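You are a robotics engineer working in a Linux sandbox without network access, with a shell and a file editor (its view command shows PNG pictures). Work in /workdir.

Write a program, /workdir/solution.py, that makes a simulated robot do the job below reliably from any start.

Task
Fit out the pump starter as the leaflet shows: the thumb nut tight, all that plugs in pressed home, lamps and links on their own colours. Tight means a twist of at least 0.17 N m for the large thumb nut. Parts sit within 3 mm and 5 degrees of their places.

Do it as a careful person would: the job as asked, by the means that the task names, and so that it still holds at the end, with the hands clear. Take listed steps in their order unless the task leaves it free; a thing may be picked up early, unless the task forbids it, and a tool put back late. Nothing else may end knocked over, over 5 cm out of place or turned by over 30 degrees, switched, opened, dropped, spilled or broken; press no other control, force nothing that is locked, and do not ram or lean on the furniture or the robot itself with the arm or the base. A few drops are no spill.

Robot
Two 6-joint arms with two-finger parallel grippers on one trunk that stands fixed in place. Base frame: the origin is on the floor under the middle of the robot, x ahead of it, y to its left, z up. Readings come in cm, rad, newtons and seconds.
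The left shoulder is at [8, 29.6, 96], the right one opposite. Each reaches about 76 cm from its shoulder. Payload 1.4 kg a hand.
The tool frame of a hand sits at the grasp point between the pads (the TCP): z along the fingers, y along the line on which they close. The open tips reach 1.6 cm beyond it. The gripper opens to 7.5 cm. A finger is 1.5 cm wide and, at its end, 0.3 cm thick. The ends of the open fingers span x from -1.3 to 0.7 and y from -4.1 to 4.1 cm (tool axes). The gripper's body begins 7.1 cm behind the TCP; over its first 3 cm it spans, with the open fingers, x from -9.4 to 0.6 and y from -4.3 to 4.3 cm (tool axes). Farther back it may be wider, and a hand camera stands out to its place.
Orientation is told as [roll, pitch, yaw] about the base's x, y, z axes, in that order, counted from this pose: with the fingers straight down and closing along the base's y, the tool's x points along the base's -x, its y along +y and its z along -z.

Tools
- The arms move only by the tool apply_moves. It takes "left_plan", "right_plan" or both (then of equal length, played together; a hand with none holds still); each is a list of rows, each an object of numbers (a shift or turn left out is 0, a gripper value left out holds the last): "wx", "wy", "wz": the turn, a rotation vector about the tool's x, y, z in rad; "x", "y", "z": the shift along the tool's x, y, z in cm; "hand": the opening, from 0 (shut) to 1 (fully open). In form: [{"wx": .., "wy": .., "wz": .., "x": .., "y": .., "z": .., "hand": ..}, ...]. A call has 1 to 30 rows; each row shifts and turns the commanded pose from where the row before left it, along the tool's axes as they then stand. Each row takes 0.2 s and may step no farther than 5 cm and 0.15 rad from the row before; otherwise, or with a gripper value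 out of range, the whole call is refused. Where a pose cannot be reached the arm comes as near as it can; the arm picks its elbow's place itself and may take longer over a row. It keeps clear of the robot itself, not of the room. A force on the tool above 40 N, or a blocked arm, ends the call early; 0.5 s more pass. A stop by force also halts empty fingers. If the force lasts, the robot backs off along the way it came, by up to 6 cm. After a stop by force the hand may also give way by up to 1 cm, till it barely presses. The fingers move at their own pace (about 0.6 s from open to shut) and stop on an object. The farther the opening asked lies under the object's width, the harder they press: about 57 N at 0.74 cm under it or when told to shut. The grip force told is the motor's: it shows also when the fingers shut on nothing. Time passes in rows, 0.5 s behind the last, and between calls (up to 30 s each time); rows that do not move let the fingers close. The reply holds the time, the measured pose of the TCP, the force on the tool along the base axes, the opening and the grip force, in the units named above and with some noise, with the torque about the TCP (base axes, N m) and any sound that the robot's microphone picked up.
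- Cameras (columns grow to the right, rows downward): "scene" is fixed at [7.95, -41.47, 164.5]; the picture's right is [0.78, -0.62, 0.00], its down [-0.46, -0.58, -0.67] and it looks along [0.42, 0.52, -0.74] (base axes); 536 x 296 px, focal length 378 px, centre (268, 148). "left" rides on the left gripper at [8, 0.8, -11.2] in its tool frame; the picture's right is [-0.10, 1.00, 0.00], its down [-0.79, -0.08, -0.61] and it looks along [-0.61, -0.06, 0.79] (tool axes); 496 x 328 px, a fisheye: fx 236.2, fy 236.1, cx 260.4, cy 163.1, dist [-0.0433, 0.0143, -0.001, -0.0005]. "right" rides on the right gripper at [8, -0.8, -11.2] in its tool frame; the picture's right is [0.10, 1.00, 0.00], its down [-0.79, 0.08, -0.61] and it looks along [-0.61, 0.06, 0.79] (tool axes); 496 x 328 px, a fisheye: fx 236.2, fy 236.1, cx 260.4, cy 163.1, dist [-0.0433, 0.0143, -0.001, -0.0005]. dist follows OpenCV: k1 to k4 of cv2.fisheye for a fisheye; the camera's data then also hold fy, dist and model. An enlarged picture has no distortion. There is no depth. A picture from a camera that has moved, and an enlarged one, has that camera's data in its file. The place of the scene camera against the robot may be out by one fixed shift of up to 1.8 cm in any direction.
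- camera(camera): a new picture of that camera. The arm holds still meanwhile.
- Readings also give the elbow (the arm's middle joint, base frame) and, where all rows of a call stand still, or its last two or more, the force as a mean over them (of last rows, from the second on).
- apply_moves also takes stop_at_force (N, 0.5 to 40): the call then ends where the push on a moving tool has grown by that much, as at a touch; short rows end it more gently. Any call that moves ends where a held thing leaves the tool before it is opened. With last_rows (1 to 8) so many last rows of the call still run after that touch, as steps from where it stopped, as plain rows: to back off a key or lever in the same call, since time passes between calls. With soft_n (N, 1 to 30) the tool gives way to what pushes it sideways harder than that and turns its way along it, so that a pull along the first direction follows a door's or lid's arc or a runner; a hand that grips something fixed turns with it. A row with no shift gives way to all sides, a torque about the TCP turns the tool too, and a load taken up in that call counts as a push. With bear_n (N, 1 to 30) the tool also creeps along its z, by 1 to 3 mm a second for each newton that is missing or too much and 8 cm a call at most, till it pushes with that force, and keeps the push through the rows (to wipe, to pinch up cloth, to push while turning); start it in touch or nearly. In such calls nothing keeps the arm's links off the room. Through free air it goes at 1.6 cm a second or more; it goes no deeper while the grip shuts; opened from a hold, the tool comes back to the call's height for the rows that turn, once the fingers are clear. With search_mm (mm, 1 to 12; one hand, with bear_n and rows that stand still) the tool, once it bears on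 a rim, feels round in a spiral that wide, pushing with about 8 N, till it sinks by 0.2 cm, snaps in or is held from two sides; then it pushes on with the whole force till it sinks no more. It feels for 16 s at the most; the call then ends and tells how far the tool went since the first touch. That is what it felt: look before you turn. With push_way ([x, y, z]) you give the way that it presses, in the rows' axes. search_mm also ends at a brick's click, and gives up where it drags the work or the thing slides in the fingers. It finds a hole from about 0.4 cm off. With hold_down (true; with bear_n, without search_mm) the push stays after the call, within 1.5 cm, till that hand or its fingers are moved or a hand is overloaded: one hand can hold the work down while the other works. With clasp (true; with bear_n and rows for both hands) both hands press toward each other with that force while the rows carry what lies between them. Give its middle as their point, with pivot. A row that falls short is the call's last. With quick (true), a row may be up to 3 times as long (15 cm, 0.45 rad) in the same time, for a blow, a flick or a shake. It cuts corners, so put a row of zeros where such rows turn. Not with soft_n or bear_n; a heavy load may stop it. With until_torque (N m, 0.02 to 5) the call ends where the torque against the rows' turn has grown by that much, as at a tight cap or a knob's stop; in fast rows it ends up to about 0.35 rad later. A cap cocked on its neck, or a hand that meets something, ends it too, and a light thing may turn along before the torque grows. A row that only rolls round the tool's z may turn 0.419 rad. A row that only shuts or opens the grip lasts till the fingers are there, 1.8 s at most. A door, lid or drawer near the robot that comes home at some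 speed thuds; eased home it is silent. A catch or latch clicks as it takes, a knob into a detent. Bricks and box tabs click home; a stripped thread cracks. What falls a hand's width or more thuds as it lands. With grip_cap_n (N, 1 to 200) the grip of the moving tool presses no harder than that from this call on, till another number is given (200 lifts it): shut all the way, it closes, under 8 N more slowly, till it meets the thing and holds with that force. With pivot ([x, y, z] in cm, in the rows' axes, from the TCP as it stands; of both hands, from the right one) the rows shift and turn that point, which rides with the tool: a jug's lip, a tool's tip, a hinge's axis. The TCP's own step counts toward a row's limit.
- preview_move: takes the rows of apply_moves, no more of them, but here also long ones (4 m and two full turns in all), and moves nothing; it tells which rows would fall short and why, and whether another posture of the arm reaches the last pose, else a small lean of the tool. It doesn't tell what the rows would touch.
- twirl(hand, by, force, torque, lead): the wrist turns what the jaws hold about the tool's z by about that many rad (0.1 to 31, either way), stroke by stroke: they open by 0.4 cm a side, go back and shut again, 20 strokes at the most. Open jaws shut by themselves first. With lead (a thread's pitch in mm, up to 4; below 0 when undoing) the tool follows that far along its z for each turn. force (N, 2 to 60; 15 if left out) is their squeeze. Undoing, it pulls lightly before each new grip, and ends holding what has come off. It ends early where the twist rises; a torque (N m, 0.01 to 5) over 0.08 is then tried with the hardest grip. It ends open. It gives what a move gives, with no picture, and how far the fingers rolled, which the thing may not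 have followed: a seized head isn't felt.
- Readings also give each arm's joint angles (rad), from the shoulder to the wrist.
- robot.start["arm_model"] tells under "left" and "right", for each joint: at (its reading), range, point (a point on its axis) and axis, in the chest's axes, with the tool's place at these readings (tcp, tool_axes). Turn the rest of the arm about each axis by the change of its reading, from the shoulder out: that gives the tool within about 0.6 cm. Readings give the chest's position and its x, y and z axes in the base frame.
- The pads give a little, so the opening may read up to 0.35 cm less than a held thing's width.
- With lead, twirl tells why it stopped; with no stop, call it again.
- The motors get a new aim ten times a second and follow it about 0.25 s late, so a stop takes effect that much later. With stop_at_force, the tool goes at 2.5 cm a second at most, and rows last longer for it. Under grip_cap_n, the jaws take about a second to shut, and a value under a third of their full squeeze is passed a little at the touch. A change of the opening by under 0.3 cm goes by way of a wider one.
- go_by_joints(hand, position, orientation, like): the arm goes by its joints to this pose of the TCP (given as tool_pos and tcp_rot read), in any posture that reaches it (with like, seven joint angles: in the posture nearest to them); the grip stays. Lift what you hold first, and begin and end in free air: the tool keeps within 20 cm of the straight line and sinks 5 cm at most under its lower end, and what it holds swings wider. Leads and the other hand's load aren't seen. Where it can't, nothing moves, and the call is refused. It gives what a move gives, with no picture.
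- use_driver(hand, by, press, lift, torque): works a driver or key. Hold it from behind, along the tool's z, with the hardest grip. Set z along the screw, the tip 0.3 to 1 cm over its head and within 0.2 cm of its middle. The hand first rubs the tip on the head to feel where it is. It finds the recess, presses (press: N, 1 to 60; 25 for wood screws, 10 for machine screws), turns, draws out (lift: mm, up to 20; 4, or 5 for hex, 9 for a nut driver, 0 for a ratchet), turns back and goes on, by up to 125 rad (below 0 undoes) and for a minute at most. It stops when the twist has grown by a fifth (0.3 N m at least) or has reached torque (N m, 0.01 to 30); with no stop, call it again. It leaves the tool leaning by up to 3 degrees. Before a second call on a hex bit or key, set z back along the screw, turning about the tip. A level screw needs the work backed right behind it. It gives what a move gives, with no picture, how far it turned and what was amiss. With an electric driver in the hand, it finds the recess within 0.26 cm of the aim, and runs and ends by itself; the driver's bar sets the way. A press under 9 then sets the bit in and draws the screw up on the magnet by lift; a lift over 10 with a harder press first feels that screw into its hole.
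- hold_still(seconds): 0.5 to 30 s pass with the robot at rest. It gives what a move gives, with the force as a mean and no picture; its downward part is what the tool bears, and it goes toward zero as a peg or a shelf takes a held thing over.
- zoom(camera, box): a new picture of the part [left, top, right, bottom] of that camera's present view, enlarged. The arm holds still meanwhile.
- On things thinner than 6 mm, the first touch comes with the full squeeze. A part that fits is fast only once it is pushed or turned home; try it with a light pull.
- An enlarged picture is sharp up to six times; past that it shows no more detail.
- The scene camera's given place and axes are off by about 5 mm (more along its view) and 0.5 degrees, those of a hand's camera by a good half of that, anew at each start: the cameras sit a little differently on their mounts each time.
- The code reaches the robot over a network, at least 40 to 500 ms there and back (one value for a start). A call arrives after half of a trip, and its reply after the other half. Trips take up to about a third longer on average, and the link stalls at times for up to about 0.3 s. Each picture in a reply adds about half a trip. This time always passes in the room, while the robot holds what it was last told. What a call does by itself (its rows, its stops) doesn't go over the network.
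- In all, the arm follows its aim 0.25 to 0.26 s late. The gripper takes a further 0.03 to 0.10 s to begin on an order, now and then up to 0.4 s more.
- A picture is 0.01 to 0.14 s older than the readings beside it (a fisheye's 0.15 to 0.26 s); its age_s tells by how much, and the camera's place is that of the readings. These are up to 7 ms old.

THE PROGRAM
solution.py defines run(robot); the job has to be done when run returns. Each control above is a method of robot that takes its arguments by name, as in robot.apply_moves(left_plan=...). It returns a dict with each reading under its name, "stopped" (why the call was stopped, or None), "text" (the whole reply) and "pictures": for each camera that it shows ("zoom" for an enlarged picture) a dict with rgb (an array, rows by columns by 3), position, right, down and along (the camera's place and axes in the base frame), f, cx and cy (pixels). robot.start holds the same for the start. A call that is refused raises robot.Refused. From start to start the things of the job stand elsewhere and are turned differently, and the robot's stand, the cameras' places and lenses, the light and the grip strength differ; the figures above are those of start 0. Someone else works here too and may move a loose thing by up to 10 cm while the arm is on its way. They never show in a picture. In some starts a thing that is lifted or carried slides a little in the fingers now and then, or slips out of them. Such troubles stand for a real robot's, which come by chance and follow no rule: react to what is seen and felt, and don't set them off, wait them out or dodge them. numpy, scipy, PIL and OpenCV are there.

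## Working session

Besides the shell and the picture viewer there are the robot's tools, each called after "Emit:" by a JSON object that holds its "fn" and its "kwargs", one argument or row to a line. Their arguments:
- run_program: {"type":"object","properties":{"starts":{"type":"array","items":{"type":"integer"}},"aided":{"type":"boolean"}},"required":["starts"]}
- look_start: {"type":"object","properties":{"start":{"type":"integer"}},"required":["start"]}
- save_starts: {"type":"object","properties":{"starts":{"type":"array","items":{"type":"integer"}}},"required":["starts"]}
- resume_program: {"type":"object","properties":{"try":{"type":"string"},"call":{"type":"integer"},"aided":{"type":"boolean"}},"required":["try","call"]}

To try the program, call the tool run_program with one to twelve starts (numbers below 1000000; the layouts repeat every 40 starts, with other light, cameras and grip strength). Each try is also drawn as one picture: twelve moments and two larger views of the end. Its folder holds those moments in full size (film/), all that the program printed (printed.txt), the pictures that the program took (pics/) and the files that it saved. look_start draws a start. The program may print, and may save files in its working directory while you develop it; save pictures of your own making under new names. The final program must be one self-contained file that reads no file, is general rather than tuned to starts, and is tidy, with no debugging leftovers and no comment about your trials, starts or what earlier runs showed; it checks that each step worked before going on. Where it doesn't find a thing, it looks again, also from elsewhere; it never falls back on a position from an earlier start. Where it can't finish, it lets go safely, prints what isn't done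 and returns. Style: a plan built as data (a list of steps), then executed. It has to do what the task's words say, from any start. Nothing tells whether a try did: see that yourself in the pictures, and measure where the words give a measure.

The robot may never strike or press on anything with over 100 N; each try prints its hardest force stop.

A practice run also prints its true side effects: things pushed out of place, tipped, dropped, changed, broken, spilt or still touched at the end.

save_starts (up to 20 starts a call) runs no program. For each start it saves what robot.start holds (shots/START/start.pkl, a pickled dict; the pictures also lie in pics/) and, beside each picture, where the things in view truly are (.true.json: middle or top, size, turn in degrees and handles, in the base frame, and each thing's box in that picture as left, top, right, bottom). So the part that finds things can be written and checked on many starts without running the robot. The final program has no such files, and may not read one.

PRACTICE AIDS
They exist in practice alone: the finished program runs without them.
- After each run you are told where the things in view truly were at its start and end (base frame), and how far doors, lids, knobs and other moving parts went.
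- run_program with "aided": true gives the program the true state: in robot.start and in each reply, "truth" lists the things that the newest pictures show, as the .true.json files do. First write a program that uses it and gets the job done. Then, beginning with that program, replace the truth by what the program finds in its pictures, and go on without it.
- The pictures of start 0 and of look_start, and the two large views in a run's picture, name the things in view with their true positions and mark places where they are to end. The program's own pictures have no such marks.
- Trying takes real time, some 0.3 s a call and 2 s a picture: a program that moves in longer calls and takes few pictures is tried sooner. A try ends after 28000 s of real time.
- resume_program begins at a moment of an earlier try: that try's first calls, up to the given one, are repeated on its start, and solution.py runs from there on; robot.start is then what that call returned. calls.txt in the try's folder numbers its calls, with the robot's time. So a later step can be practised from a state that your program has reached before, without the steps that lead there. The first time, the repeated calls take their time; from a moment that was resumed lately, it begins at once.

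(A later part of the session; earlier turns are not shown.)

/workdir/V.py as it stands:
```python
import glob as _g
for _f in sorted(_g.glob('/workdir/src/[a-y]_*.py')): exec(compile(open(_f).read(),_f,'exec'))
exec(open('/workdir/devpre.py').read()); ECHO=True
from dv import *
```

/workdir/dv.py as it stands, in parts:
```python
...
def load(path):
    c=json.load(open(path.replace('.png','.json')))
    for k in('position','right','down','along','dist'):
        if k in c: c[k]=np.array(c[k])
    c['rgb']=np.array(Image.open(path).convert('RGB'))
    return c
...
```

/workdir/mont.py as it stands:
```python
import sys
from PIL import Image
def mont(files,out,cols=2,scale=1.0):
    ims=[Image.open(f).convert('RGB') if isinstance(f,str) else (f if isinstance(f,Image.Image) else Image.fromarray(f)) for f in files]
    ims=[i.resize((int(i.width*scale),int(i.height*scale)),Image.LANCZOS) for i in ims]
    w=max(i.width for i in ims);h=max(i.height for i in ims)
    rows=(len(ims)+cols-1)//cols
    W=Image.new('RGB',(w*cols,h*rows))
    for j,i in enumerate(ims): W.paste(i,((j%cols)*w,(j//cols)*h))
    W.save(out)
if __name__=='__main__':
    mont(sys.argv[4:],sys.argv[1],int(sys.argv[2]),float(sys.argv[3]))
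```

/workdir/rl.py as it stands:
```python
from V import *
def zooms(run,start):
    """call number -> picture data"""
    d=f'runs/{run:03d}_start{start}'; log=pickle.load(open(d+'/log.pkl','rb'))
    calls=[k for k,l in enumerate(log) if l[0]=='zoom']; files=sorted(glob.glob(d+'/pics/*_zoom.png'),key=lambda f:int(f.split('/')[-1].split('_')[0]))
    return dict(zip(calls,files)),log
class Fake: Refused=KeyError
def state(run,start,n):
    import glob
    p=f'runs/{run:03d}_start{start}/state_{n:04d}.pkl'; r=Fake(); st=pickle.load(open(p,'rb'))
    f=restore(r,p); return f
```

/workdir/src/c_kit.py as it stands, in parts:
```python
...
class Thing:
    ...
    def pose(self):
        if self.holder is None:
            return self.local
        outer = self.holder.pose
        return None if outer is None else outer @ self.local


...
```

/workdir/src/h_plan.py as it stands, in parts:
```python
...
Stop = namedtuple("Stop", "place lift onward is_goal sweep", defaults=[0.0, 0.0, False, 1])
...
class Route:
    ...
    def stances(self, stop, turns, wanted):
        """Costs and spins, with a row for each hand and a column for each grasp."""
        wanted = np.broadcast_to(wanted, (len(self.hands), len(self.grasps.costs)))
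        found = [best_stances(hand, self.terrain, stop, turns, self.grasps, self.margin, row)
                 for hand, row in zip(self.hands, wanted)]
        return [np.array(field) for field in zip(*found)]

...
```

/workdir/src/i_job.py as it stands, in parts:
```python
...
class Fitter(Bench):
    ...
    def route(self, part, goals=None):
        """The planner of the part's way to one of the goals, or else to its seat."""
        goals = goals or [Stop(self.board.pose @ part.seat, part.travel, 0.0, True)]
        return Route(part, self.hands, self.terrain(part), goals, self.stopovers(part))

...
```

Emit:
{"fn": "run_program", "kwargs": {
  "starts": [200,201,202,203,204,205,206,207]
}}

```text
start 200: the program ran to its end; ended at 935 s after 669 calls; force stops 0; side effects: none; picture: runs/030_start200/film.png
truly, at the start (base frame, cm): start capacitor middle [71.5, 37.8, 77.6], turned -73.0 degrees; run capacitor middle [67.0, 30.7, 77.6], turned -89.0 degrees; capacitor strap middle [65.2, -18.4, 76.0], turned -92.0 degrees; fuse carrier middle [55.1, 30.7, 76.5], turned -71.0 degrees; plug-in relay middle [47.7, 28.2, 76.7], turned -71.0 degrees; fuse carrier middle [56.9, 25.3, 76.5], turned -71.0 degrees; plug-in relay middle [49.5, 22.9, 76.7], turned -71.0 degrees; red pilot lamp middle [47.6, -13.3, 76.3], turned -119.0 degrees; red link plug middle [40.2, -14.4, 76.2], turned -119.0 degrees; yellow pilot lamp middle [45.5, -17.1, 76.3], turned -119.0 degrees; yellow link plug middle [44.6, -6.3, 76.2], turned -119.0 degrees; green pilot lamp middle [49.7, -9.4, 76.3], turned -119.0 degrees; blue link plug middle [42.4, -10.4, 76.2], turned -119.0 degrees; large thumb nut middle [63.4, -10.1, 74.7], turned -114.0 degrees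; brown mailer left front ear middle [41.8, -39.5, 74.1], turned to -0.0 degrees (shut 90.0, open 0.0); brown mailer front wall middle [41.7, -51.0, 74.1], turned to 0.0 degrees (shut 90.0, open 0.0)
truly, at the end (base frame, cm): start capacitor middle [65.1, 15.8, 78.8], turned -144.0 degrees; run capacitor middle [65.1, 9.4, 78.8], turned -110.0 degrees; capacitor strap middle [65.1, 12.6, 82.1], turned 90.0 degrees; fuse carrier middle [55.1, 30.7, 76.5], turned -71.0 degrees; plug-in relay middle [47.7, 28.2, 76.7], turned -71.0 degrees; fuse carrier middle [56.9, 25.3, 76.5], turned -71.0 degrees; plug-in relay middle [49.5, 22.9, 76.7], turned -71.0 degrees; red pilot lamp middle [47.6, -13.3, 76.3], turned -119.0 degrees; red link plug middle [40.2, -14.4, 76.2], turned -119.0 degrees; yellow pilot lamp middle [45.5, -17.1, 76.3], turned -119.0 degrees; yellow link plug middle [44.6, -6.3, 76.2], turned -119.0 degrees; green pilot lamp middle [49.7, -9.4, 76.3], turned -119.0 degrees; blue link plug middle [42.4, -10.4, 76.2], turned -119.0 degrees; large thumb nut middle [65.1, 12.6, 83.7], turned -138.0 degrees; brown mailer left front ear middle [41.8, -39.5, 74.1], turned to -0.0 degrees (shut 90.0, open 0.0); brown mailer left inner wall middle [50.5, -31.6, 74.1], turned to 0.0 degrees (shut 90.0, open 0.0)
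truly, parts that move: brown mailer left front ear turns from 90 (shut) to 0 (open) degrees: -0 at the start, -0 to -0 on the way, -0 at the end; brown mailer front wall turns from 90 (shut) to 0 (open) degrees: 0 at the start, 0 to 0 on the way, 0 at the end; brown mailer left inner wall turns from 90 (shut) to 0 (open) degrees: 0 at the start, 0 to 0 on the way, 0 at the end
run capacitor: the hand was stopped on its way
run capacitor ok
start capacitor ok
strap rest ok
strap: the hand was stopped on its way
strap ok
thumb nut: the hand was stopped on its way
thumb nut ok

start 201: the program ran to its end; ended at 2 s after 1 calls; force stops 0; side effects: none; picture: runs/030_start201/film.png
truly, at the start (base frame, cm): start capacitor middle [59.9, 27.9, 77.6], turned -93.0 degrees; run capacitor middle [69.0, 26.8, 77.6], turned -87.0 degrees; capacitor strap middle [69.1, -15.7, 76.0], turned -108.0 degrees; fuse carrier middle [50.1, 34.4, 76.5], turned -86.0 degrees; plug-in relay middle [42.4, 33.8, 76.7], turned -86.0 degrees; fuse carrier middle [50.5, 28.8, 76.5], turned -86.0 degrees; plug-in relay middle [42.8, 28.2, 76.7], turned -86.0 degrees; red pilot lamp middle [47.1, -10.0, 76.3], turned -77.0 degrees; red link plug middle [42.3, -15.8, 76.2], turned -77.0 degrees; yellow pilot lamp middle [48.1, -14.3, 76.3], turned -77.0 degrees; yellow link plug middle [40.3, -6.8, 76.2], turned -77.0 degrees; green pilot lamp middle [46.2, -5.7, 76.3], turned -77.0 degrees; blue link plug middle [41.3, -11.3, 76.2], turned -77.0 degrees; large thumb nut middle [60.7, -16.1, 74.7], turned -85.0 degrees; brown mailer left front ear middle [41.8, -39.5, 74.1], turned to -0.0 degrees (shut 90.0, open 0.0); brown mailer front wall middle [41.7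, -51.0, 74.1], turned to 0.0 degrees (shut 90.0, open 0.0)
truly, at the end (base frame, cm): start capacitor middle [59.9, 27.9, 77.6], turned -93.0 degrees; run capacitor middle [69.0, 26.8, 77.6], turned -87.0 degrees; capacitor strap middle [69.1, -15.7, 76.0], turned -108.0 degrees; fuse carrier middle [50.1, 34.4, 76.5], turned -86.0 degrees; plug-in relay middle [42.4, 33.8, 76.7], turned -86.0 degrees; fuse carrier middle [50.5, 28.8, 76.5], turned -86.0 degrees; plug-in relay middle [42.8, 28.2, 76.7], turned -86.0 degrees; red pilot lamp middle [47.1, -10.0, 76.3], turned -77.0 degrees; red link plug middle [42.3, -15.8, 76.2], turned -77.0 degrees; yellow pilot lamp middle [48.1, -14.3, 76.3], turned -77.0 degrees; yellow link plug middle [40.3, -6.8, 76.2], turned -77.0 degrees; green pilot lamp middle [46.2, -5.7, 76.3], turned -77.0 degrees; blue link plug middle [41.3, -11.3, 76.2], turned -77.0 degrees; large thumb nut middle [60.7, -16.1, 74.7], turned -85.0 degrees; brown mailer left front ear middle [41.8, -39.5, 74.1], turned to -0.0 degrees (shut 90.0, open 0.0); fuse block middle [46.7, 31.3, 74.7], turned -86.0 degrees
truly, parts that move: brown mailer left front ear turns from 90 (shut) to 0 (open) degrees: -0 at the start, -0 to -0 on the way, -0 at the end; brown mailer front wall turns from 90 (shut) to 0 (open) degrees: 0 at the start, 0 to 0 on the way, 0 at the end
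<run_path>.Trouble: the arm has no way there

start 202: the program ran to its end; ended at 915 s after 679 calls; force stops 0; side effects: none; picture: runs/030_start202/film.png
truly, at the start (base frame, cm): start capacitor middle [58.1, 38.5, 77.6], turned -73.0 degrees; run capacitor middle [65.7, 31.8, 77.6], turned -104.0 degrees; fuse carrier middle [50.7, 29.8, 76.5], turned -55.0 degrees; plug-in relay middle [44.3, 25.4, 76.7], turned -55.0 degrees; fuse carrier middle [53.9, 25.2, 76.5], turned -55.0 degrees; plug-in relay middle [47.5, 20.8, 76.7], turned -55.0 degrees; red pilot lamp middle [52.7, -15.4, 76.3], turned -86.0 degrees; red link plug middle [47.1, -20.4, 76.2], turned -86.0 degrees; yellow pilot lamp middle [53.1, -19.8, 76.3], turned -86.0 degrees; yellow link plug middle [46.4, -11.3, 76.2], turned -86.0 degrees; green pilot lamp middle [52.4, -11.0, 76.3], turned -86.0 degrees; blue link plug middle [46.8, -15.9, 76.2], turned -86.0 degrees; large thumb nut middle [59.3, -8.6, 74.7], turned -105.0 degrees; brown mailer left front ear middle [41.8, -39.5, 74.1], turned to -0.0 degrees (shut 90.0, open 0.0); brown mailer front wall middle [41.7, -51.0, 74.1], turned to 0.0 degrees (shut 90.0, open 0.0); fuse block middle [49.4, 25.5, 74.7], turned -55.0 degrees
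truly, at the end (base frame, cm): start capacitor middle [65.1, 15.8, 78.8], turned -140.0 degrees; run capacitor middle [65.1, 9.4, 78.8], turned -41.0 degrees; capacitor strap middle [65.1, 12.6, 82.1], turned -90.0 degrees; fuse carrier middle [50.7, 29.8, 76.5], turned -55.0 degrees; plug-in relay middle [44.3, 25.4, 76.7], turned -55.0 degrees; fuse carrier middle [53.9, 25.3, 76.5], turned -55.0 degrees; plug-in relay middle [47.5, 20.8, 76.7], turned -55.0 degrees; red pilot lamp middle [52.7, -15.4, 76.3], turned -86.0 degrees; red link plug middle [47.1, -20.4, 76.2], turned -86.0 degrees; yellow pilot lamp middle [53.1, -19.8, 76.3], turned -86.0 degrees; yellow link plug middle [46.4, -11.3, 76.2], turned -86.0 degrees; green pilot lamp middle [52.4, -11.0, 76.3], turned -86.0 degrees; blue link plug middle [46.8, -15.9, 76.2], turned -86.0 degrees; large thumb nut middle [65.1, 12.6, 83.7], turned 103.0 degrees; brown mailer left front ear middle [41.8, -39.5, 74.1], turned to -0.0 degrees (shut 90.0, open 0.0); fuse block middle [49.4, 25.5, 74.7], turned -55.0 degrees
truly, parts that move: brown mailer left front ear turns from 90 (shut) to 0 (open) degrees: -0 at the start, -0 to -0 on the way, -0 at the end; brown mailer front wall turns from 90 (shut) to 0 (open) degrees: 0 at the start, 0 to 0 on the way, 0 at the end; brown mailer left inner wall turns from 90 (shut) to 0 (open) degrees: 0 at the start, 0 to 0 on the way, 0 at the end; brown mailer left wall top turns from 90 (shut) to 0 (open) degrees: 0 at the start, 0 to 0 on the way, 0 at the end
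run capacitor: the hand was stopped on its way
run capacitor ok
start capacitor ok
strap rest ok
strap: the hand was stopped on its way
strap ok
thumb nut: the hand was stopped on its way
thumb nut ok

start 203: the program ran to its end; ended at 948 s after 530 calls; force stops 0; side effects: none; picture: runs/030_start203/film.png
truly, at the start (base frame, cm): start capacitor middle [74.2, 30.3, 77.6], turned -57.0 degrees; run capacitor middle [64.5, 24.3, 77.6], turned -66.0 degrees; capacitor strap middle [65.2, -10.3, 76.0], turned -85.0 degrees; fuse carrier middle [49.0, 33.3, 76.5], turned -104.0 degrees; plug-in relay middle [41.4, 35.2, 76.7], turned -104.0 degrees; fuse carrier middle [47.6, 27.8, 76.5], turned -104.0 degrees; plug-in relay middle [40.0, 29.8, 76.7], turned -104.0 degrees; red pilot lamp middle [51.0, -11.2, 76.3], turned -95.0 degrees; red link plug middle [44.7, -15.3, 76.2], turned -95.0 degrees; yellow pilot lamp middle [50.6, -15.6, 76.3], turned -95.0 degrees; yellow link plug middle [45.5, -6.1, 76.2], turned -95.0 degrees; green pilot lamp middle [51.4, -6.8, 76.3], turned -95.0 degrees; blue link plug middle [45.1, -10.7, 76.2], turned -95.0 degrees; large thumb nut middle [57.9, -14.5, 74.7], turned -52.0 degrees; brown mailer left front ear middle [41.8, -39.5, 74.1], turned to -0.0 degrees (shut 90.0, open 0.0); brown mailer front wall middle [41.7, -51.0, 74.1], turned to 0.0 degrees (shut 90.0, open 0.0)
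truly, at the end (base frame, cm): start capacitor middle [65.1, 15.8, 78.8], turned 108.0 degrees; run capacitor middle [65.1, 9.4, 78.8], turned -150.0 degrees; capacitor strap middle [65.1, 12.6, 82.1], turned -90.0 degrees; fuse carrier middle [49.0, 33.3, 76.5], turned -104.0 degrees; plug-in relay middle [41.4, 35.2, 76.7], turned -104.0 degrees; fuse carrier middle [47.6, 27.8, 76.5], turned -104.0 degrees; plug-in relay middle [40.0, 29.8, 76.7], turned -104.0 degrees; red pilot lamp middle [51.0, -11.2, 76.3], turned -95.0 degrees; red link plug middle [44.7, -15.3, 76.2], turned -95.0 degrees; yellow pilot lamp middle [50.6, -15.6, 76.3], turned -95.0 degrees; yellow link plug middle [45.5, -6.1, 76.2], turned -95.0 degrees; green pilot lamp middle [51.4, -6.8, 76.3], turned -95.0 degrees; blue link plug middle [45.1, -10.7, 76.2], turned -95.0 degrees; large thumb nut middle [49.7, -3.2, 75.2], turned -20.0 degrees; brown mailer left front ear middle [41.8, -39.5, 74.1], turned to -0.0 degrees (shut 90.0, open 0.0); fuse block middle [44.8, 31.4, 74.7], turned -104.0 degrees
truly, parts that move: brown mailer left front ear turns from 90 (shut) to 0 (open) degrees: -0 at the start, -0 to -0 on the way, -0 at the end; brown mailer front wall turns from 90 (shut) to 0 (open) degrees: 0 at the start, 0 to 0 on the way, 0 at the end; brown mailer left inner wall turns from 90 (shut) to 0 (open) degrees: 0 at the start, 0 to 0 on the way, 0 at the end
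run capacitor ok
start capacitor: the hand was stopped on its way
start capacitor ok
strap rest ok
strap: the hand was stopped on its way
strap ok
thumb nut: the hand was stopped on its way
thumb nut: no grasp leads to its place
thumb nut: no grasp leads to its place
thumb nut: no grasp leads to its place
thumb nut: no grasp leads to its place
thumb nut: no grasp leads to its place
thumb nut: no grasp leads to its place
thumb nut: no grasp leads to its place
thumb nut: no grasp leads to its place
thumb nut: no grasp leads to its place
thumb nut FAILED

start 204: the program ran to its end; ended at 1224 s after 932 calls; force stops 0; side effects: none; picture: runs/030_start204/film.png
truly, at the start (base frame, cm): start capacitor middle [51.2, 32.7, 77.6], turned -108.0 degrees; run capacitor middle [64.8, 25.5, 77.6], turned -60.0 degrees; capacitor strap middle [66.4, -15.5, 76.0], turned -107.0 degrees; fuse carrier middle [47.3, 23.7, 76.5], turned -80.0 degrees; plug-in relay middle [39.6, 22.3, 76.7], turned -80.0 degrees; fuse carrier middle [48.3, 18.2, 76.5], turned -80.0 degrees; plug-in relay middle [40.6, 16.8, 76.7], turned -80.0 degrees; red pilot lamp middle [47.2, -1.8, 76.3], turned -65.0 degrees; red link plug middle [43.7, -8.5, 76.2], turned -65.0 degrees; yellow pilot lamp middle [49.1, -5.8, 76.3], turned -65.0 degrees; yellow link plug middle [39.8, -0.2, 76.2], turned -65.0 degrees; green pilot lamp middle [45.3, 2.2, 76.3], turned -65.0 degrees; blue link plug middle [41.8, -4.4, 76.2], turned -65.0 degrees; large thumb nut middle [59.2, -5.5, 74.7], turned -124.0 degrees; brown mailer left front ear middle [41.8, -39.5, 74.1], turned to -0.0 degrees (shut 90.0, open 0.0); fuse block middle [44.2, 20.3, 74.7], turned -80.0 degrees
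truly, at the end (base frame, cm): start capacitor middle [51.2, 32.7, 77.6], turned -108.0 degrees; run capacitor middle [65.1, 9.4, 78.8], turned 129.0 degrees; capacitor strap middle [66.4, -15.5, 76.0], turned -107.0 degrees; fuse carrier middle [64.3, -0.6, 77.5], turned -90.0 degrees; plug-in relay middle [41.5, 20.6, 76.5], turned -82.0 degrees; fuse carrier middle [48.3, 18.2, 76.5], turned -80.0 degrees; plug-in relay middle [40.6, 16.8, 76.7], turned -80.0 degrees; red pilot lamp middle [58.3, 6.4, 77.3], turned -14.0 degrees; red link plug middle [43.7, -8.6, 76.2], turned -65.0 degrees; yellow pilot lamp middle [49.1, -5.9, 76.3], turned -65.0 degrees; yellow link plug middle [39.9, -0.2, 76.2], turned -65.0 degrees; green pilot lamp middle [45.4, 2.1, 76.3], turned -65.0 degrees; blue link plug middle [54.6, 3.8, 77.2], turned 90.0 degrees; large thumb nut middle [59.2, -5.5, 74.7], turned -124.0 degrees; brown mailer left front ear middle [41.8, -39.5, 74.1], turned to -0.0 degrees (shut 90.0, open 0.0); fuse block middle [44.2, 20.3, 74.7], turned -80.0 degrees
truly, parts that move: brown mailer left front ear turns from 90 (shut) to 0 (open) degrees: -0 at the start, -0 to -0 on the way, -0 at the end; brown mailer left inner wall turns from 90 (shut) to 0 (open) degrees: 0 at the start, 0 to 0 on the way, 0 at the end
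run capacitor: the hand was stopped on its way
run capacitor: no grasp leads to its place
run capacitor ok
second fuse carrier: the hand was stopped on its way
second fuse carrier ok
second relay: the hand was stopped on its way
second relay: no grasp leads to its place
second relay: no grasp leads to its place
second relay: no grasp leads to its place
second relay: no grasp leads to its place
second relay: no grasp leads to its place
second relay: no grasp leads to its place
second relay: no grasp leads to its place
second relay: no grasp leads to its place
second relay: no grasp leads to its place
second relay FAILED
red lamp: the hand was stopped on its way
red lamp ok
blue link: the hand was stopped on its way
blue link ok

start 205: the program ran to its end; ended at 775 s after 479 calls; force stops 0; side effects: none; picture: runs/030_start205/film.png
truly, at the start (base frame, cm): start capacitor middle [63.1, 36.0, 77.6], turned -94.0 degrees; run capacitor middle [65.1, 25.6, 77.6], turned -96.0 degrees; capacitor strap middle [67.4, -13.7, 76.0], turned -98.0 degrees; fuse carrier middle [52.1, 34.3, 76.5], turned -63.0 degrees; plug-in relay middle [45.1, 30.7, 76.7], turned -63.0 degrees; fuse carrier middle [54.6, 29.3, 76.5], turned -63.0 degrees; plug-in relay middle [47.7, 25.7, 76.7], turned -63.0 degrees; red pilot lamp middle [47.2, -9.3, 76.3], turned -80.0 degrees; red link plug middle [42.1, -14.9, 76.2], turned -80.0 degrees; yellow pilot lamp middle [48.0, -13.6, 76.3], turned -80.0 degrees; yellow link plug middle [40.5, -5.8, 76.2], turned -80.0 degrees; green pilot lamp middle [46.4, -5.0, 76.3], turned -80.0 degrees; blue link plug middle [41.3, -10.4, 76.2], turned -80.0 degrees; large thumb nut middle [55.1, -14.0, 74.7], turned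 -91.0 degrees; brown mailer left front ear middle [41.8, -39.5, 74.1], turned to -0.0 degrees (shut 90.0, open 0.0); brown mailer front wall middle [41.7, -51.0, 74.1], turned to 0.0 degrees (shut 90.0, open 0.0)
truly, at the end (base frame, cm): start capacitor middle [63.1, 36.0, 77.6], turned -94.0 degrees; run capacitor middle [65.1, 9.4, 78.8], turned 167.0 degrees; capacitor strap middle [67.4, -13.7, 76.0], turned -98.0 degrees; fuse carrier middle [47.9, 27.2, 77.3], turned -77.0 degrees; plug-in relay middle [45.0, 30.8, 76.7], turned -63.0 degrees; fuse carrier middle [54.7, 29.3, 76.5], turned -64.0 degrees; plug-in relay middle [41.9, 22.6, 76.2], turned -83.0 degrees; red pilot lamp middle [47.2, -9.5, 76.3], turned -81.0 degrees; red link plug middle [54.6, 14.2, 77.2], turned -90.0 degrees; yellow pilot lamp middle [47.9, -13.8, 76.3], turned -81.0 degrees; yellow link plug middle [40.6, -5.9, 76.2], turned -81.0 degrees; green pilot lamp middle [58.3, -1.4, 77.3], turned -86.0 degrees; blue link plug middle [41.3, -10.4, 76.2], turned -81.0 degrees; large thumb nut middle [55.1, -14.0, 74.7], turned -91.0 degrees; brown mailer left front ear middle [41.8, -39.5, 74.1], turned to -0.0 degrees (shut 90.0, open 0.0); fuse block middle [50.1, 30.1, 74.7], turned -63.0 degrees
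truly, parts that move: brown mailer left front ear turns from 90 (shut) to 0 (open) degrees: -0 at the start, -0 to -0 on the way, -0 at the end; brown mailer front wall turns from 90 (shut) to 0 (open) degrees: 0 at the start, 0 to 0 on the way, 0 at the end; brown mailer left inner wall turns from 90 (shut) to 0 (open) degrees: 0 at the start, 0 to 0 on the way, 0 at the end
run capacitor: the hand was stopped on its way
run capacitor ok
second fuse carrier: the hand was stopped on its way
second fuse carrier: no grasp leads to its place
second fuse carrier: no grasp leads to its place
second fuse carrier: no grasp leads to its place
second fuse carrier: no grasp leads to its place
second fuse carrier: no grasp leads to its place
second fuse carrier: no grasp leads to its place
second fuse carrier: no grasp leads to its place
second fuse carrier: no grasp leads to its place
second fuse carrier: no grasp leads to its place
second fuse carrier FAILED
first relay: no grasp leads to its place
first relay: no grasp leads to its place
first relay: no grasp leads to its place
first relay: no grasp leads to its place
first relay: no grasp leads to its place
first relay: no grasp leads to its place
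first relay: no grasp leads to its place
first relay: no grasp leads to its place
first relay: no grasp leads to its place
first relay: no grasp leads to its place
first relay FAILED
green lamp: the hand was stopped on its way
green lamp ok
red link: the hand was stopped on its way
red link ok

start 206: the program ran to its end; ended at 1565 s after 703 calls; force stops 0; side effects: ps run on the floor; picture: runs/030_start206/film.png
truly, at the start (base frame, cm): start capacitor middle [68.2, 38.2, 77.6], turned -56.0 degrees; run capacitor middle [61.7, 26.5, 77.6], turned -71.0 degrees; capacitor strap middle [66.4, -18.0, 76.0], turned -112.0 degrees; fuse carrier middle [49.8, 24.5, 76.5], turned -109.0 degrees; plug-in relay middle [42.5, 27.1, 76.7], turned -109.0 degrees; fuse carrier middle [48.0, 19.2, 76.5], turned -109.0 degrees; plug-in relay middle [40.6, 21.8, 76.7], turned -109.0 degrees; red pilot lamp middle [44.9, -13.7, 76.3], turned -90.0 degrees; red link plug middle [38.9, -18.3, 76.2], turned -90.0 degrees; yellow pilot lamp middle [44.9, -18.1, 76.3], turned -90.0 degrees; yellow link plug middle [38.9, -9.1, 76.2], turned -90.0 degrees; green pilot lamp middle [44.9, -9.3, 76.3], turned -90.0 degrees; blue link plug middle [38.9, -13.7, 76.2], turned -90.0 degrees; large thumb nut middle [66.8, -8.9, 74.7], turned -54.0 degrees; fuse block middle [45.5, 23.1, 74.7], turned -109.0 degrees; brown mailer left front ear middle [41.8, -39.5, 74.1], turned to -0.0 degrees (shut 90.0, open 0.0)
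truly, at the end (base frame, cm): start capacitor middle [68.2, 38.2, 77.6], turned -56.0 degrees; run capacitor middle [30.0, 26.3, 1.8], turned 100.0 degrees; capacitor strap middle [66.4, -18.0, 76.0], turned -112.0 degrees; fuse carrier middle [49.9, 24.5, 76.5], turned -109.0 degrees; plug-in relay middle [42.5, 27.1, 76.7], turned -109.0 degrees; fuse carrier middle [48.0, 19.2, 76.5], turned -109.0 degrees; plug-in relay middle [40.6, 21.8, 76.7], turned -109.0 degrees; red pilot lamp middle [44.9, -13.7, 76.3], turned -90.0 degrees; red link plug middle [38.9, -18.3, 76.2], turned -90.0 degrees; yellow pilot lamp middle [44.9, -18.1, 76.3], turned -90.0 degrees; yellow link plug middle [38.9, -9.1, 76.2], turned -90.0 degrees; green pilot lamp middle [44.9, -9.3, 76.3], turned -90.0 degrees; blue link plug middle [38.9, -13.7, 76.2], turned -90.0 degrees; large thumb nut middle [66.8, -8.9, 74.7], turned -54.0 degrees; fuse block middle [45.5, 23.1, 74.7], turned -109.0 degrees; brown mailer left front ear middle [41.8, -39.5, 74.1], turned to -0.0 degrees (shut 90.0, open 0.0)
truly, parts that move: brown mailer left front ear turns from 90 (shut) to 0 (open) degrees: -0 at the start, -0 to -0 on the way, -0 at the end
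run capacitor: the hand was stopped on its way
run capacitor: it is nowhere to be seen
run capacitor: it is nowhere to be seen
run capacitor: it is nowhere to be seen
run capacitor: it is nowhere to be seen
run capacitor: it is nowhere to be seen
run capacitor: it is nowhere to be seen
run capacitor: it is nowhere to be seen
run capacitor: it is nowhere to be seen
run capacitor: it is nowhere to be seen
run capacitor FAILED

start 207: the program ran to its end; ended at 1131 s after 762 calls; force stops 0; side effects: none; picture: runs/030_start207/film.png
truly, at the start (base frame, cm): start capacitor middle [64.1, 33.6, 77.6], turned -103.0 degrees; run capacitor middle [62.0, 22.5, 77.6], turned -64.0 degrees; capacitor strap middle [70.0, -17.3, 76.0], turned -77.0 degrees; fuse carrier middle [52.1, 28.7, 76.5], turned -117.0 degrees; plug-in relay middle [45.1, 32.2, 76.7], turned -117.0 degrees; fuse carrier middle [49.6, 23.7, 76.5], turned -117.0 degrees; plug-in relay middle [42.6, 27.2, 76.7], turned -117.0 degrees; red pilot lamp middle [51.7, -15.4, 76.3], turned -95.0 degrees; red link plug middle [45.3, -19.5, 76.2], turned -95.0 degrees; yellow pilot lamp middle [51.3, -19.8, 76.3], turned -95.0 degrees; yellow link plug middle [46.1, -10.4, 76.2], turned -95.0 degrees; green pilot lamp middle [52.0, -11.1, 76.3], turned -95.0 degrees; blue link plug middle [45.7, -14.9, 76.2], turned -95.0 degrees; large thumb nut middle [66.8, -6.7, 74.7], turned -70.0 degrees; brown mailer left front ear middle [41.8, -39.5, 74.1], turned to -0.0 degrees (shut 90.0, open 0.0); brown mailer front wall middle [41.7, -51.0, 74.1], turned to 0.0 degrees (shut 90.0, open 0.0)
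truly, at the end (base frame, cm): start capacitor middle [60.4, 41.3, 76.0], turned -141.0 degrees; run capacitor middle [62.0, 22.5, 77.6], turned -64.0 degrees; capacitor strap middle [70.0, -17.3, 76.0], turned -77.0 degrees; fuse carrier middle [61.8, 12.7, 76.7], turned -174.0 degrees; plug-in relay middle [58.8, 16.4, 77.8], turned 90.0 degrees; fuse carrier middle [49.6, 23.7, 76.5], turned -117.0 degrees; plug-in relay middle [42.7, 27.2, 76.7], turned -117.0 degrees; red pilot lamp middle [51.7, -15.4, 76.3], turned -94.0 degrees; red link plug middle [45.4, -19.6, 76.2], turned -94.0 degrees; yellow pilot lamp middle [58.2, 2.6, 77.4], turned -163.0 degrees; yellow link plug middle [54.6, 9.0, 77.2], turned -90.0 degrees; green pilot lamp middle [52.0, -11.0, 76.3], turned -94.0 degrees; blue link plug middle [45.8, -15.0, 76.2], turned -94.0 degrees; large thumb nut middle [66.8, -6.7, 74.7], turned -70.0 degrees; brown mailer left front ear middle [41.8, -39.5, 74.1], turned to -0.0 degrees (shut 90.0, open 0.0); fuse block middle [47.7, 27.8, 74.7], turned -117.0 degrees
truly, parts that move: brown mailer left front ear turns from 90 (shut) to 0 (open) degrees: -0 at the start, -0 to -0 on the way, -0 at the end; brown mailer front wall turns from 90 (shut) to 0 (open) degrees: 0 at the start, 0 to 0 on the way, 0 at the end; brown mailer left inner wall turns from 90 (shut) to 0 (open) degrees: 0 at the start, 0 to 0 on the way, 0 at the end
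start capacitor: the hand was stopped on its way
start capacitor: no grasp leads to its place
start capacitor: no grasp leads to its place
start capacitor: no grasp leads to its place
start capacitor: no grasp leads to its place
start capacitor: no grasp leads to its place
start capacitor: no grasp leads to its place
start capacitor: no grasp leads to its place
start capacitor: no grasp leads to its place
start capacitor: no grasp leads to its place
start capacitor FAILED
second fuse carrier: the hand was stopped on its way
second fuse carrier: no grasp leads to its place
second fuse carrier: no grasp leads to its place
second fuse carrier: no grasp leads to its place
second fuse carrier: no grasp leads to its place
second fuse carrier: no grasp leads to its place
second fuse carrier: no grasp leads to its place
second fuse carrier: no grasp leads to its place
second fuse carrier: no grasp leads to its place
second fuse carrier: no grasp leads to its place
second fuse carrier FAILED
second relay: the hand was stopped on its way
second relay ok
yellow lamp: the hand was stopped on its way
yellow lamp ok
yellow link: the hand was stopped on its way
yellow link ok
```

```bash
cd /workdir && tail -12 runs/030_start201/lines.txt | cut -c1-160; python - <<'EOF'
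import pickle
l=pickle.load(open('/workdir/runs/030_start201/log.pkl','rb'))
print(l[0][2]['text'][:700])
EOF
for s in 203 204 205 206 207; do echo == $s; W=120 ./L 30 $s 'DROP|identified|FAILED|CHECK trouble' | awk '/DROP/{n=0} n++<5' | head -22; done
```

```text
    self.travel(hand, pose(tool_rotation(yaw * DEG, LOOKOUT_PITCH), (x, y, hand.arm.base[2] + LOOKOUT_HEIGHT)))
    ~~~~~~~~~~~^^^^^^^^^^^^^^^^^^^^^^^^^^^^^^^^^^^^^^^^^^^^^^^^^^^^^^^^^^^^^^^^^^^^^^^^^^^^^^^^^^^^^^^^^^^^^^^^
  File "solution.py", line 1838, in travel
    self.go(hand, target)
    ~~~~~~~^^^^^^^^^^^^^^
  File "solution.py", line 1844, in go
    if hand.follow(find_path(hand, self.terrain(), target, probes, any(map(self.riders, held)))):
                   ~~~~~~~~~^^^^^^^^^^^^^^^^^^^^^^^^^^^^^^^^^^^^^^^^^^^^^^^^^^^^^^^^^^^^^^^^^^^
  File "solution.py", line 1799, in find_path
    raise Trouble("the arm has no way there")
<run_path>.Trouble: the arm has no way there

clock: 0.0
left_tool_pos: [29.18, 26.14, 103.24]
left_tcp_rot: [-0.009, 0.017, -0.002]
left_force: [0.5, -0.5, -0.1]
left_torque: [-0.03, 0.0, 0.02]
left_width: 7.48
left_grip_force: 0.1
left_joint angles: [0.133, 0.056, 0.0, 1.562, 1.541, 1.56, 0.131]
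left_elbow: [9.41, 29.63, 122.39]
right_tool_pos: [29.54, -41.19, 99.32]
right_tcp_rot: [-0.012, 0.003, -0.002]
right_force: [0.1, -0.2, -0.2]
right_torque: [0.0, -0.02, 0.04]
right_width: 7.52
right_grip_force: 0.0
right_joint angles: [-0.375, 0.108, 0.0, 1.66, 1.372, 1.583, -0.372]
right_elbow: [10.63, -32.04, 122.14]
chest position: [-0.0, 0.01, 95.99]
chest axes: [[1.0, 0.0, 0.0], [0.0, 1.0, 0.0], [0.0, 0.0, 1.0]]
== 203
[80] identified run capacitor .953 [46. 7.8 74.3] [. . 1.]
[163] DROP start capacitor [68. 21. 77.6]
[166] CHECK trouble 166
[174] identified start capacitor .484 [60.5 -45.5 80.8] [.95 .31 .02]
[175] identified start capacitor .506 [60.8 -43.3 80.9] [.97 -.24 -.01]
[176] identified start capacitor .507 [60.8 -43.3 80.9] [.97 -.24 -.01]
[325] DROP strap [49.3 7.5 83.9]
[328] CHECK trouble 328
[335] identified strap .905 [49.3 7.3 74.9] [-. . -1.]
[340] identified strap 1.059 [49.3 7.3 74.3] [. -. 1.]
[394] identified strap 1.068 [55. 11.2 76.8] [. . 1.]
[488] DROP thumb nut [49.8 -4.2 81.5]
[491] CHECK trouble 491
[498] identified thumb nut .65 [44.8 -6.1 77.3] [.99 -.12 .11]
[499] identified thumb nut .515 [48.8 25.2 76.1] [-.1 -.76 .64]
[500] identified thumb nut .421 [48.3 25.4 75.5] [.34 -.94 .]
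== 204
[63] DROP run capacitor [49.4 11.3 79.]
[66] CHECK trouble 66
[73] identified run capacitor .903 [47.3 6.5 75.9] [-1. -.06 .]
[78] identified run capacitor 1.001 [47.2 6.4 76.] [-1. -.05 -.01]
[121] identified run capacitor .972 [40.6 7.9 80.8] [-. . -1.]
[509] DROP second fuse carrier [54.3 10.1 82.4]
[512] CHECK trouble 512
[519] identified second fuse carrier .966 [54.4 10.3 76.3] [. . 1.]
[524] identified second fuse carrier .915 [54.2 10.3 76.3] [. . 1.]
[599] DROP second relay [45.5 20.3 82.6]
[602] CHECK trouble 602
[609] identified second relay 1.004 [39.6 20. 76.7] [1. .08 .01]
[609] CHECK trouble 609
[611] CHECK trouble 611
[660] DROP red lamp [47.8 -1.7 79.5]
[663] CHECK trouble 663
[670] identified red lamp .97 [47.8 -1.9 76.5] [. . 1.]
[675] identified red lamp .961 [47.8 -1.9 76.5] [. . 1.]
[747] DROP blue link [53.1 2. 79.4]
[750] CHECK trouble 750
[757] identified blue link .72 [50.8 2.8 74.3] [-.96 -.27 .06]
[758] identified blue link .744 [50.7 2.8 74.3] [-.96 -.27 .07]
== 205
[62] DROP run capacitor [42.6 18.9 84.5]
[65] CHECK trouble 65
[72] identified run capacitor 1.077 [42.6 18.9 75.9] [-.7 -.71 .]
[77] identified run capacitor 1.084 [42.7 19. 75.9] [-.7 -.72 .]
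[155] DROP second fuse carrier [52.2 28. 82.5]
[158] CHECK trouble 158
[165] identified second fuse carrier .237 [82.5 25.9 76.3] [-.64 -.77 -.01]
[166] identified second fuse carrier .202 [80.1 22.7 75.7] [.66 -.72 -.23]
[167] identified second fuse carrier .26 [82.5 26. 76.1] [-.65 -.76 .02]
[259] DROP green lamp [51.3 -4.2 79.7]
[262] CHECK trouble 262
[269] identified green lamp 1.013 [51.3 -4.2 75.1] [. . 1.]
[274] identified green lamp 1.017 [51.2 -4.3 75.1] [. . 1.]
[365] DROP red link [49.1 6.4 81.4]
[368] CHECK trouble 368
[375] identified red link .949 [49.4 6.8 74.8] [.98 -.22 .]
[380] identified red link .882 [49.4 6.8 74.8] [.97 -.23 .]
[426] identified red link .898 [41.3 9.1 74.8] [-.72 -.69 .]
== 206
[58] DROP run capacitor [51.6 15.6 79.1]
[61] CHECK trouble 61
[68] identified run capacitor .373 [77.6 11. 76.6] [-.19 -.98 .01]
[69] identified run capacitor .37 [77.8 11. 76.2] [-.18 -.98 .]
[70] identified run capacitor .297 [81.7 34.7 75.8] [.19 .98 .]
== 207
[59] DROP start capacitor [53.6 29.2 82.1]
[62] CHECK trouble 62
[69] identified start capacitor .909 [63.4 38.2 76.1] [-.61 .79 .]
[69] CHECK trouble 69
[71] CHECK trouble 71
[119] DROP second fuse carrier [59.5 10.7 82.7]
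[122] CHECK trouble 122
[129] identified second fuse carrier .664 [62.3 12.4 75.5] [.18 .12 .98]
[130] identified second fuse carrier .78 [61.5 12.4 76.7] [-.96 .22 -.18]
[130] CHECK trouble 130
[176] DROP second relay [56.7 19. 82.8]
[179] CHECK trouble 179
[186] identified second relay .344 [57.1 28.2 75.6] [.46 -.87 .19]
[187] identified second relay .819 [56.6 27.7 76.4] [.77 -.48 -.43]
[188] identified second relay .257 [59.9 14.6 77.5] [. . 1.]
[444] DROP yellow lamp [54.5 -9.9 82.8]
[447] CHECK trouble 447
[454] identified yellow lamp .889 [55.7 -10. 75.1] [.99 -.12 -.04]
[460] identified yellow lamp .872 [55.8 -10.1 75.1] [.99 -.1 -.04]
[510] identified yellow lamp .828 [47. 13.8 75.2] [-.08 -1. -.05]
[582] DROP yellow link [47.3 -6.9 77.9]
[585] CHECK trouble 585
```

```bash
cd /workdir && cat src/e_arm.py | sed -n 1,100p
```

```text
# ---------------------------------------------------------------- the arms

def read_pose(reply, side):
    return pose(Rotation.from_euler("xyz", reply[side + "_tcp_rot"]).as_matrix() @ FINGERS_DOWN,
                reply[side + "_tool_pos"])


def camera_pose(data):
    return pose(square_axes([data["right"], data["down"], data["along"]]), data["position"])


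class Arm:
    """The joints of one arm in closed form: a swivel, three parallel hinges, a wrist hinge and a roll."""
    STIFFNESS = np.array([8000, 8000, 8000, 1000, 1000, 1000])
    LEAST_REACH = 0.4

    def __init__(self, start, side):
        model = start["arm_model"][side]
        chest = pose(square_axes(start["chest axes"]), start["chest position"])
        joints = [k for k, (low, high) in enumerate(model["range"]) if high > low]
        self.ranges = np.array(model["range"])[joints]
        points = carry(chest, model["point"])[joints]
        axes = unit(np.array(model["axis"])[joints] @ chest[:3, :3].T)
        tool = chest @ pose(square_axes(model["tool_axes"]), model["tcp"])
        wrist = points[5] + axes[5] * ((points[4] - points[5]) @ axes[5])
        self.wrist = carry(inv(tool), wrist)
        self.base = np.r_[points[0, :2], points[1, 2]]
        self.lengths = norm(np.diff([self.base, *points[1:4], wrist], axis=0), axis=1)
        angles, own_axes = self.chain(tool[None])[:2]
        self.reference, self.signs = angles[0], np.sign(dot(own_axes[0], axes))
        self.readings = np.array(model["at"])[joints]

    def chain(self, tools):
        """For a stack of tool poses: the joints' angles, axes and points, and the reach left over."""
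        offset, upper, lower, link = self.lengths
        across, along = tools[:, :3, 0], tools[:, :3, 2]
        wrist = tools[:, :3, :3] @ self.wrist + tools[:, :3, 3]
        out = unit((wrist - self.base) * [1, 1, 0])
        normal = np.cross(UP, out)
        last = unit(along - dot(along, normal)[:, None] * normal)
        shoulder, hinge, hinge_axis = self.base + offset * out, wrist - link * last, np.cross(normal, last)
        span = norm(hinge - shoulder, axis=1)
        rise = np.arctan2((hinge - shoulder)[:, 2], dot(hinge - shoulder, out))
        bends = [np.arccos(np.clip((a * a + span ** 2 - b * b) / (2 * a * span), -1, 1))
                 for a, b in ((upper, lower), (lower, upper))]
        elbow = shoulder + upper * (np.cos(rise + bends[0])[:, None] * out + np.sin(rise + bends[0])[:, None] * UP)
        angles = [np.arctan2(out[:, 1], out[:, 0]), -rise - bends[0], bends[0] + bends[1],
                  rise - bends[1] - np.arctan2(last[:, 2], dot(last, out)),
                  np.arctan2(-dot(along, normal), dot(along, last)),
                  np.arctan2(dot(np.cross(hinge_axis, across), along), dot(hinge_axis, across))]
        axes = [UP + 0 * out, normal, normal, normal, hinge_axis, along]
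        points = [self.base + 0 * out, shoulder, elbow, hinge, wrist, wrist]
        return np.stack(angles, 1), np.stack(axes, 1), np.stack(points, 1), upper + lower - span

    def slack(self, tools):
        """How much reach (cm) and how much turn of the most strained joint (rad) each pose leaves."""
        angles, _, _, reach = self.chain(tools)
        readings = self.readings + self.signs * wrap(angles - self.reference)
        return reach, np.minimum(readings - self.ranges[:, 0], self.ranges[:, 1] - readings).min(1)

    def drawn_in(self, tools):
        """The tool poses, each brought nearer to the shoulder if it would stretch the arm out straight."""
        _, _, points, reach = self.chain(tools)
        inward = unit(points[:, 1] - points[:, 3]) * np.maximum(self.LEAST_REACH - reach, 0)[:, None]
        return offset_by(tools, np.c_[inward, 0 * inward])

    def jacobians(self, tools):
        angles, axes, points, _ = self.chain(tools)
        return np.concatenate([np.cross(axes, tools[:, None, :3, 3] - points), axes], 2).transpose(0, 2, 1), angles

    def bent(self, tool, changes):
        """The tool's pose once each joint has turned on by so much."""
        _, axes, points, _ = self.chain(tool[None])
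        for rotation, point in zip(turn(axes[0] * changes[:, None])[::-1], points[0, ::-1]):
            tool = pose(rotation, point - rotation @ point) @ tool
        return tool

    def give(self, tool, point, force, torque=(0, 0, 0)):
        """How far each soft joint must be aimed ahead to push with a force (N) at a point, and a torque (N cm)."""
        wrench = np.r_[force, np.cross(point - tool[:3, 3], force) + torque]
        return self.jacobians(tool[None])[0][0].T @ wrench / self.STIFFNESS


class PoseErrors:
    """Learns from sightings where the tool truly is for each reading: a Gaussian process over the joints."""
    SMOOTH = np.diag([0.13] * 3 + [0.003] * 3) ** 2
    RECENT = np.diag([0.05] * 3 + [0.002] * 3) ** 2
    NOISE = np.diag([0.01] * 3 + [0.0005] * 3) ** 2

    def __init__(self, arm):
        self.arm, self.sightings = arm, []
        self.pivot = arm.base * [1, 0, 1] + 30 * AHEAD

    def features(self, tools):
        jacobians, angles = self.arm.jacobians(tools)
        rigid = np.zeros((len(tools), 6, 12))
        rigid[:, :3, :3] = 0.15 * tools[:, :3, :3]
        rigid[:, 3:, 3:6] = 0.003 * tools[:, :3, :3]
        rigid[:, :3, 6:9] = np.eye(3)
        rigid[:, :3, 9:] = np.cross(np.eye(3), tools[:, None, :3, 3] - self.pivot).transpose(0, 2, 1)
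```

```bash
cd /workdir && cat > t36.py <<'EOF'
from rl import *
import sys
def why(f,p):
    r=f.route(p); print(p.name,p.pose[:3,3].round(1),p.pose[2,:3].round(2),'on',p.holder and p.holder.name,len(r.stopovers),'stopovers')
    for r.margin in (1.0,0.2,-1.0):
        first,_=r.stances(Stop(p.pose,1.0),p.take_up,True); print('  margin',r.margin,'takes',np.isfinite(first).sum(1),first.min(1).round(1))
CASES=[(203,'thumb nut',0),(204,'second relay',0),(205,'second fuse carrier',0),(207,'start capacitor',0),(207,'second fuse carrier',0),(204,'run capacitor',0)]
def case(s,name,run=30):
    n=[int(l.split()[0][1:]) for l in open(f'runs/{run:03d}_start{s}/lines.txt') if f'TROUBLE {name} no grasp' in l][0]
    f=state(run,s,n); f.shunned=[]; return f,f.things[name],n
if __name__=='__main__':
    for s,name,_ in CASES:
        f,p,n=case(s,name); print(s,n,end=' '); why(f,p)
EOF
OMP_NUM_THREADS=1 timeout 300 python t36.py; W=120 ./L 30 203 'identified' | awk -F'[][]' '$2>=498' | head -12; W=120 ./L 30 205 'identified' | awk -F'[][]' '$2>=165' | head -12
```

```text
203 502 thumb nut [44.8 -6.1 77.3] [ 0.76 -0.64  0.11] on lamp block 30 stopovers
  margin 1.0 takes [0 0] [inf inf]
  margin 0.2 takes [0 0] [inf inf]
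  margin -1.0 takes [0 0] [inf inf]
204 609 second relay [39.6 20.  76.7] [-1.   -0.    0.01] on fuse block 144 stopovers
  margin 1.0 takes [0 0] [inf inf]
  margin 0.2 takes [0 0] [inf inf]
  margin -1.0 takes [0 0] [inf inf]
205 172 second fuse carrier [48.6 26.6 78.4] [ 0.  0. -1.] on fuse block 72 stopovers
  margin 1.0 takes [0 0] [inf inf]
  margin 0.2 takes [0 0] [inf inf]
  margin -1.0 takes [0 0] [inf inf]
207 69 start capacitor [63.4 38.2 76.1] [-0.71  0.71  0.  ] on None 27 stopovers
  margin 1.0 takes [0 0] [inf inf]
  margin 0.2 takes [0 0] [inf inf]
  margin -1.0 takes [1 0] [12.5  inf]
207 130 second fuse carrier [61.5 12.4 76.7] [-0.28 -0.94 -0.18] on board 72 stopovers
  margin 1.0 takes [0 0] [inf inf]
  margin 0.2 takes [0 0] [inf inf]
  margin -1.0 takes [0 0] [inf inf]
204 380 run capacitor [42.9  7.4 75.9] [0.71 0.71 0.  ] on None 27 stopovers
  margin 1.0 takes [63 44] [0.5 0.8]
  margin 0.2 takes [64 48] [0.5 0.8]
  margin -1.0 takes [66 51] [0.5 0.8]
[498] identified thumb nut .65 [44.8 -6.1 77.3] [.99 -.12 .11]
[499] identified thumb nut .515 [48.8 25.2 76.1] [-.1 -.76 .64]
[500] identified thumb nut .421 [48.3 25.4 75.5] [.34 -.94 .]
[501] identified thumb nut .426 [51.8 -15.3 76.4] [-.73 -.4 .55]
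[502] identified thumb nut .443 [66.1 11.2 81.7] [-.02 -.05 1.]
[165] identified second fuse carrier .237 [82.5 25.9 76.3] [-.64 -.77 -.01]
[166] identified second fuse carrier .202 [80.1 22.7 75.7] [.66 -.72 -.23]
[167] identified second fuse carrier .26 [82.5 26. 76.1] [-.65 -.76 .02]
[168] identified second fuse carrier -.0 [52.7 33.7 75.6] [. . 1.]
[172] identified second fuse carrier .985 [48.6 26.6 78.4] [. -. -1.]
[193] identified first relay .953 [42.3 22.3 77.7] [. . -1.]
[211] identified first relay .964 [42.4 22.3 77.6] [-.04 . -1.]
[269] identified green lamp 1.013 [51.3 -4.2 75.1] [. . 1.]
[274] identified green lamp 1.017 [51.2 -4.3 75.1] [. . 1.]
[375] identified red link .949 [49.4 6.8 74.8] [.98 -.22 .]
[380] identified red link .882 [49.4 6.8 74.8] [.97 -.23 .]
[426] identified red link .898 [41.3 9.1 74.8] [-.72 -.69 .]
```

```bash
cd /workdir && python mont.py v/a.png 3 0.8 $(ls runs/030_start203/fit_0498_astray* runs/030_start204/fit_0609_astray* runs/030_start205/fit_0172_astray* runs/030_start207/fit_0069_astray* runs/030_start207/fit_0130_astray* runs/030_start203/fit_0497*| head -6); ls runs/030_start203/fit_049*
```

```text
runs/030_start203/fit_0497_board.jpg
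runs/030_start203/fit_0497_lamp_block.jpg
runs/030_start203/fit_0497_strap_rest.jpg
runs/030_start203/fit_0498_astray.jpg
runs/030_start203/fit_0499_astray.jpg
```

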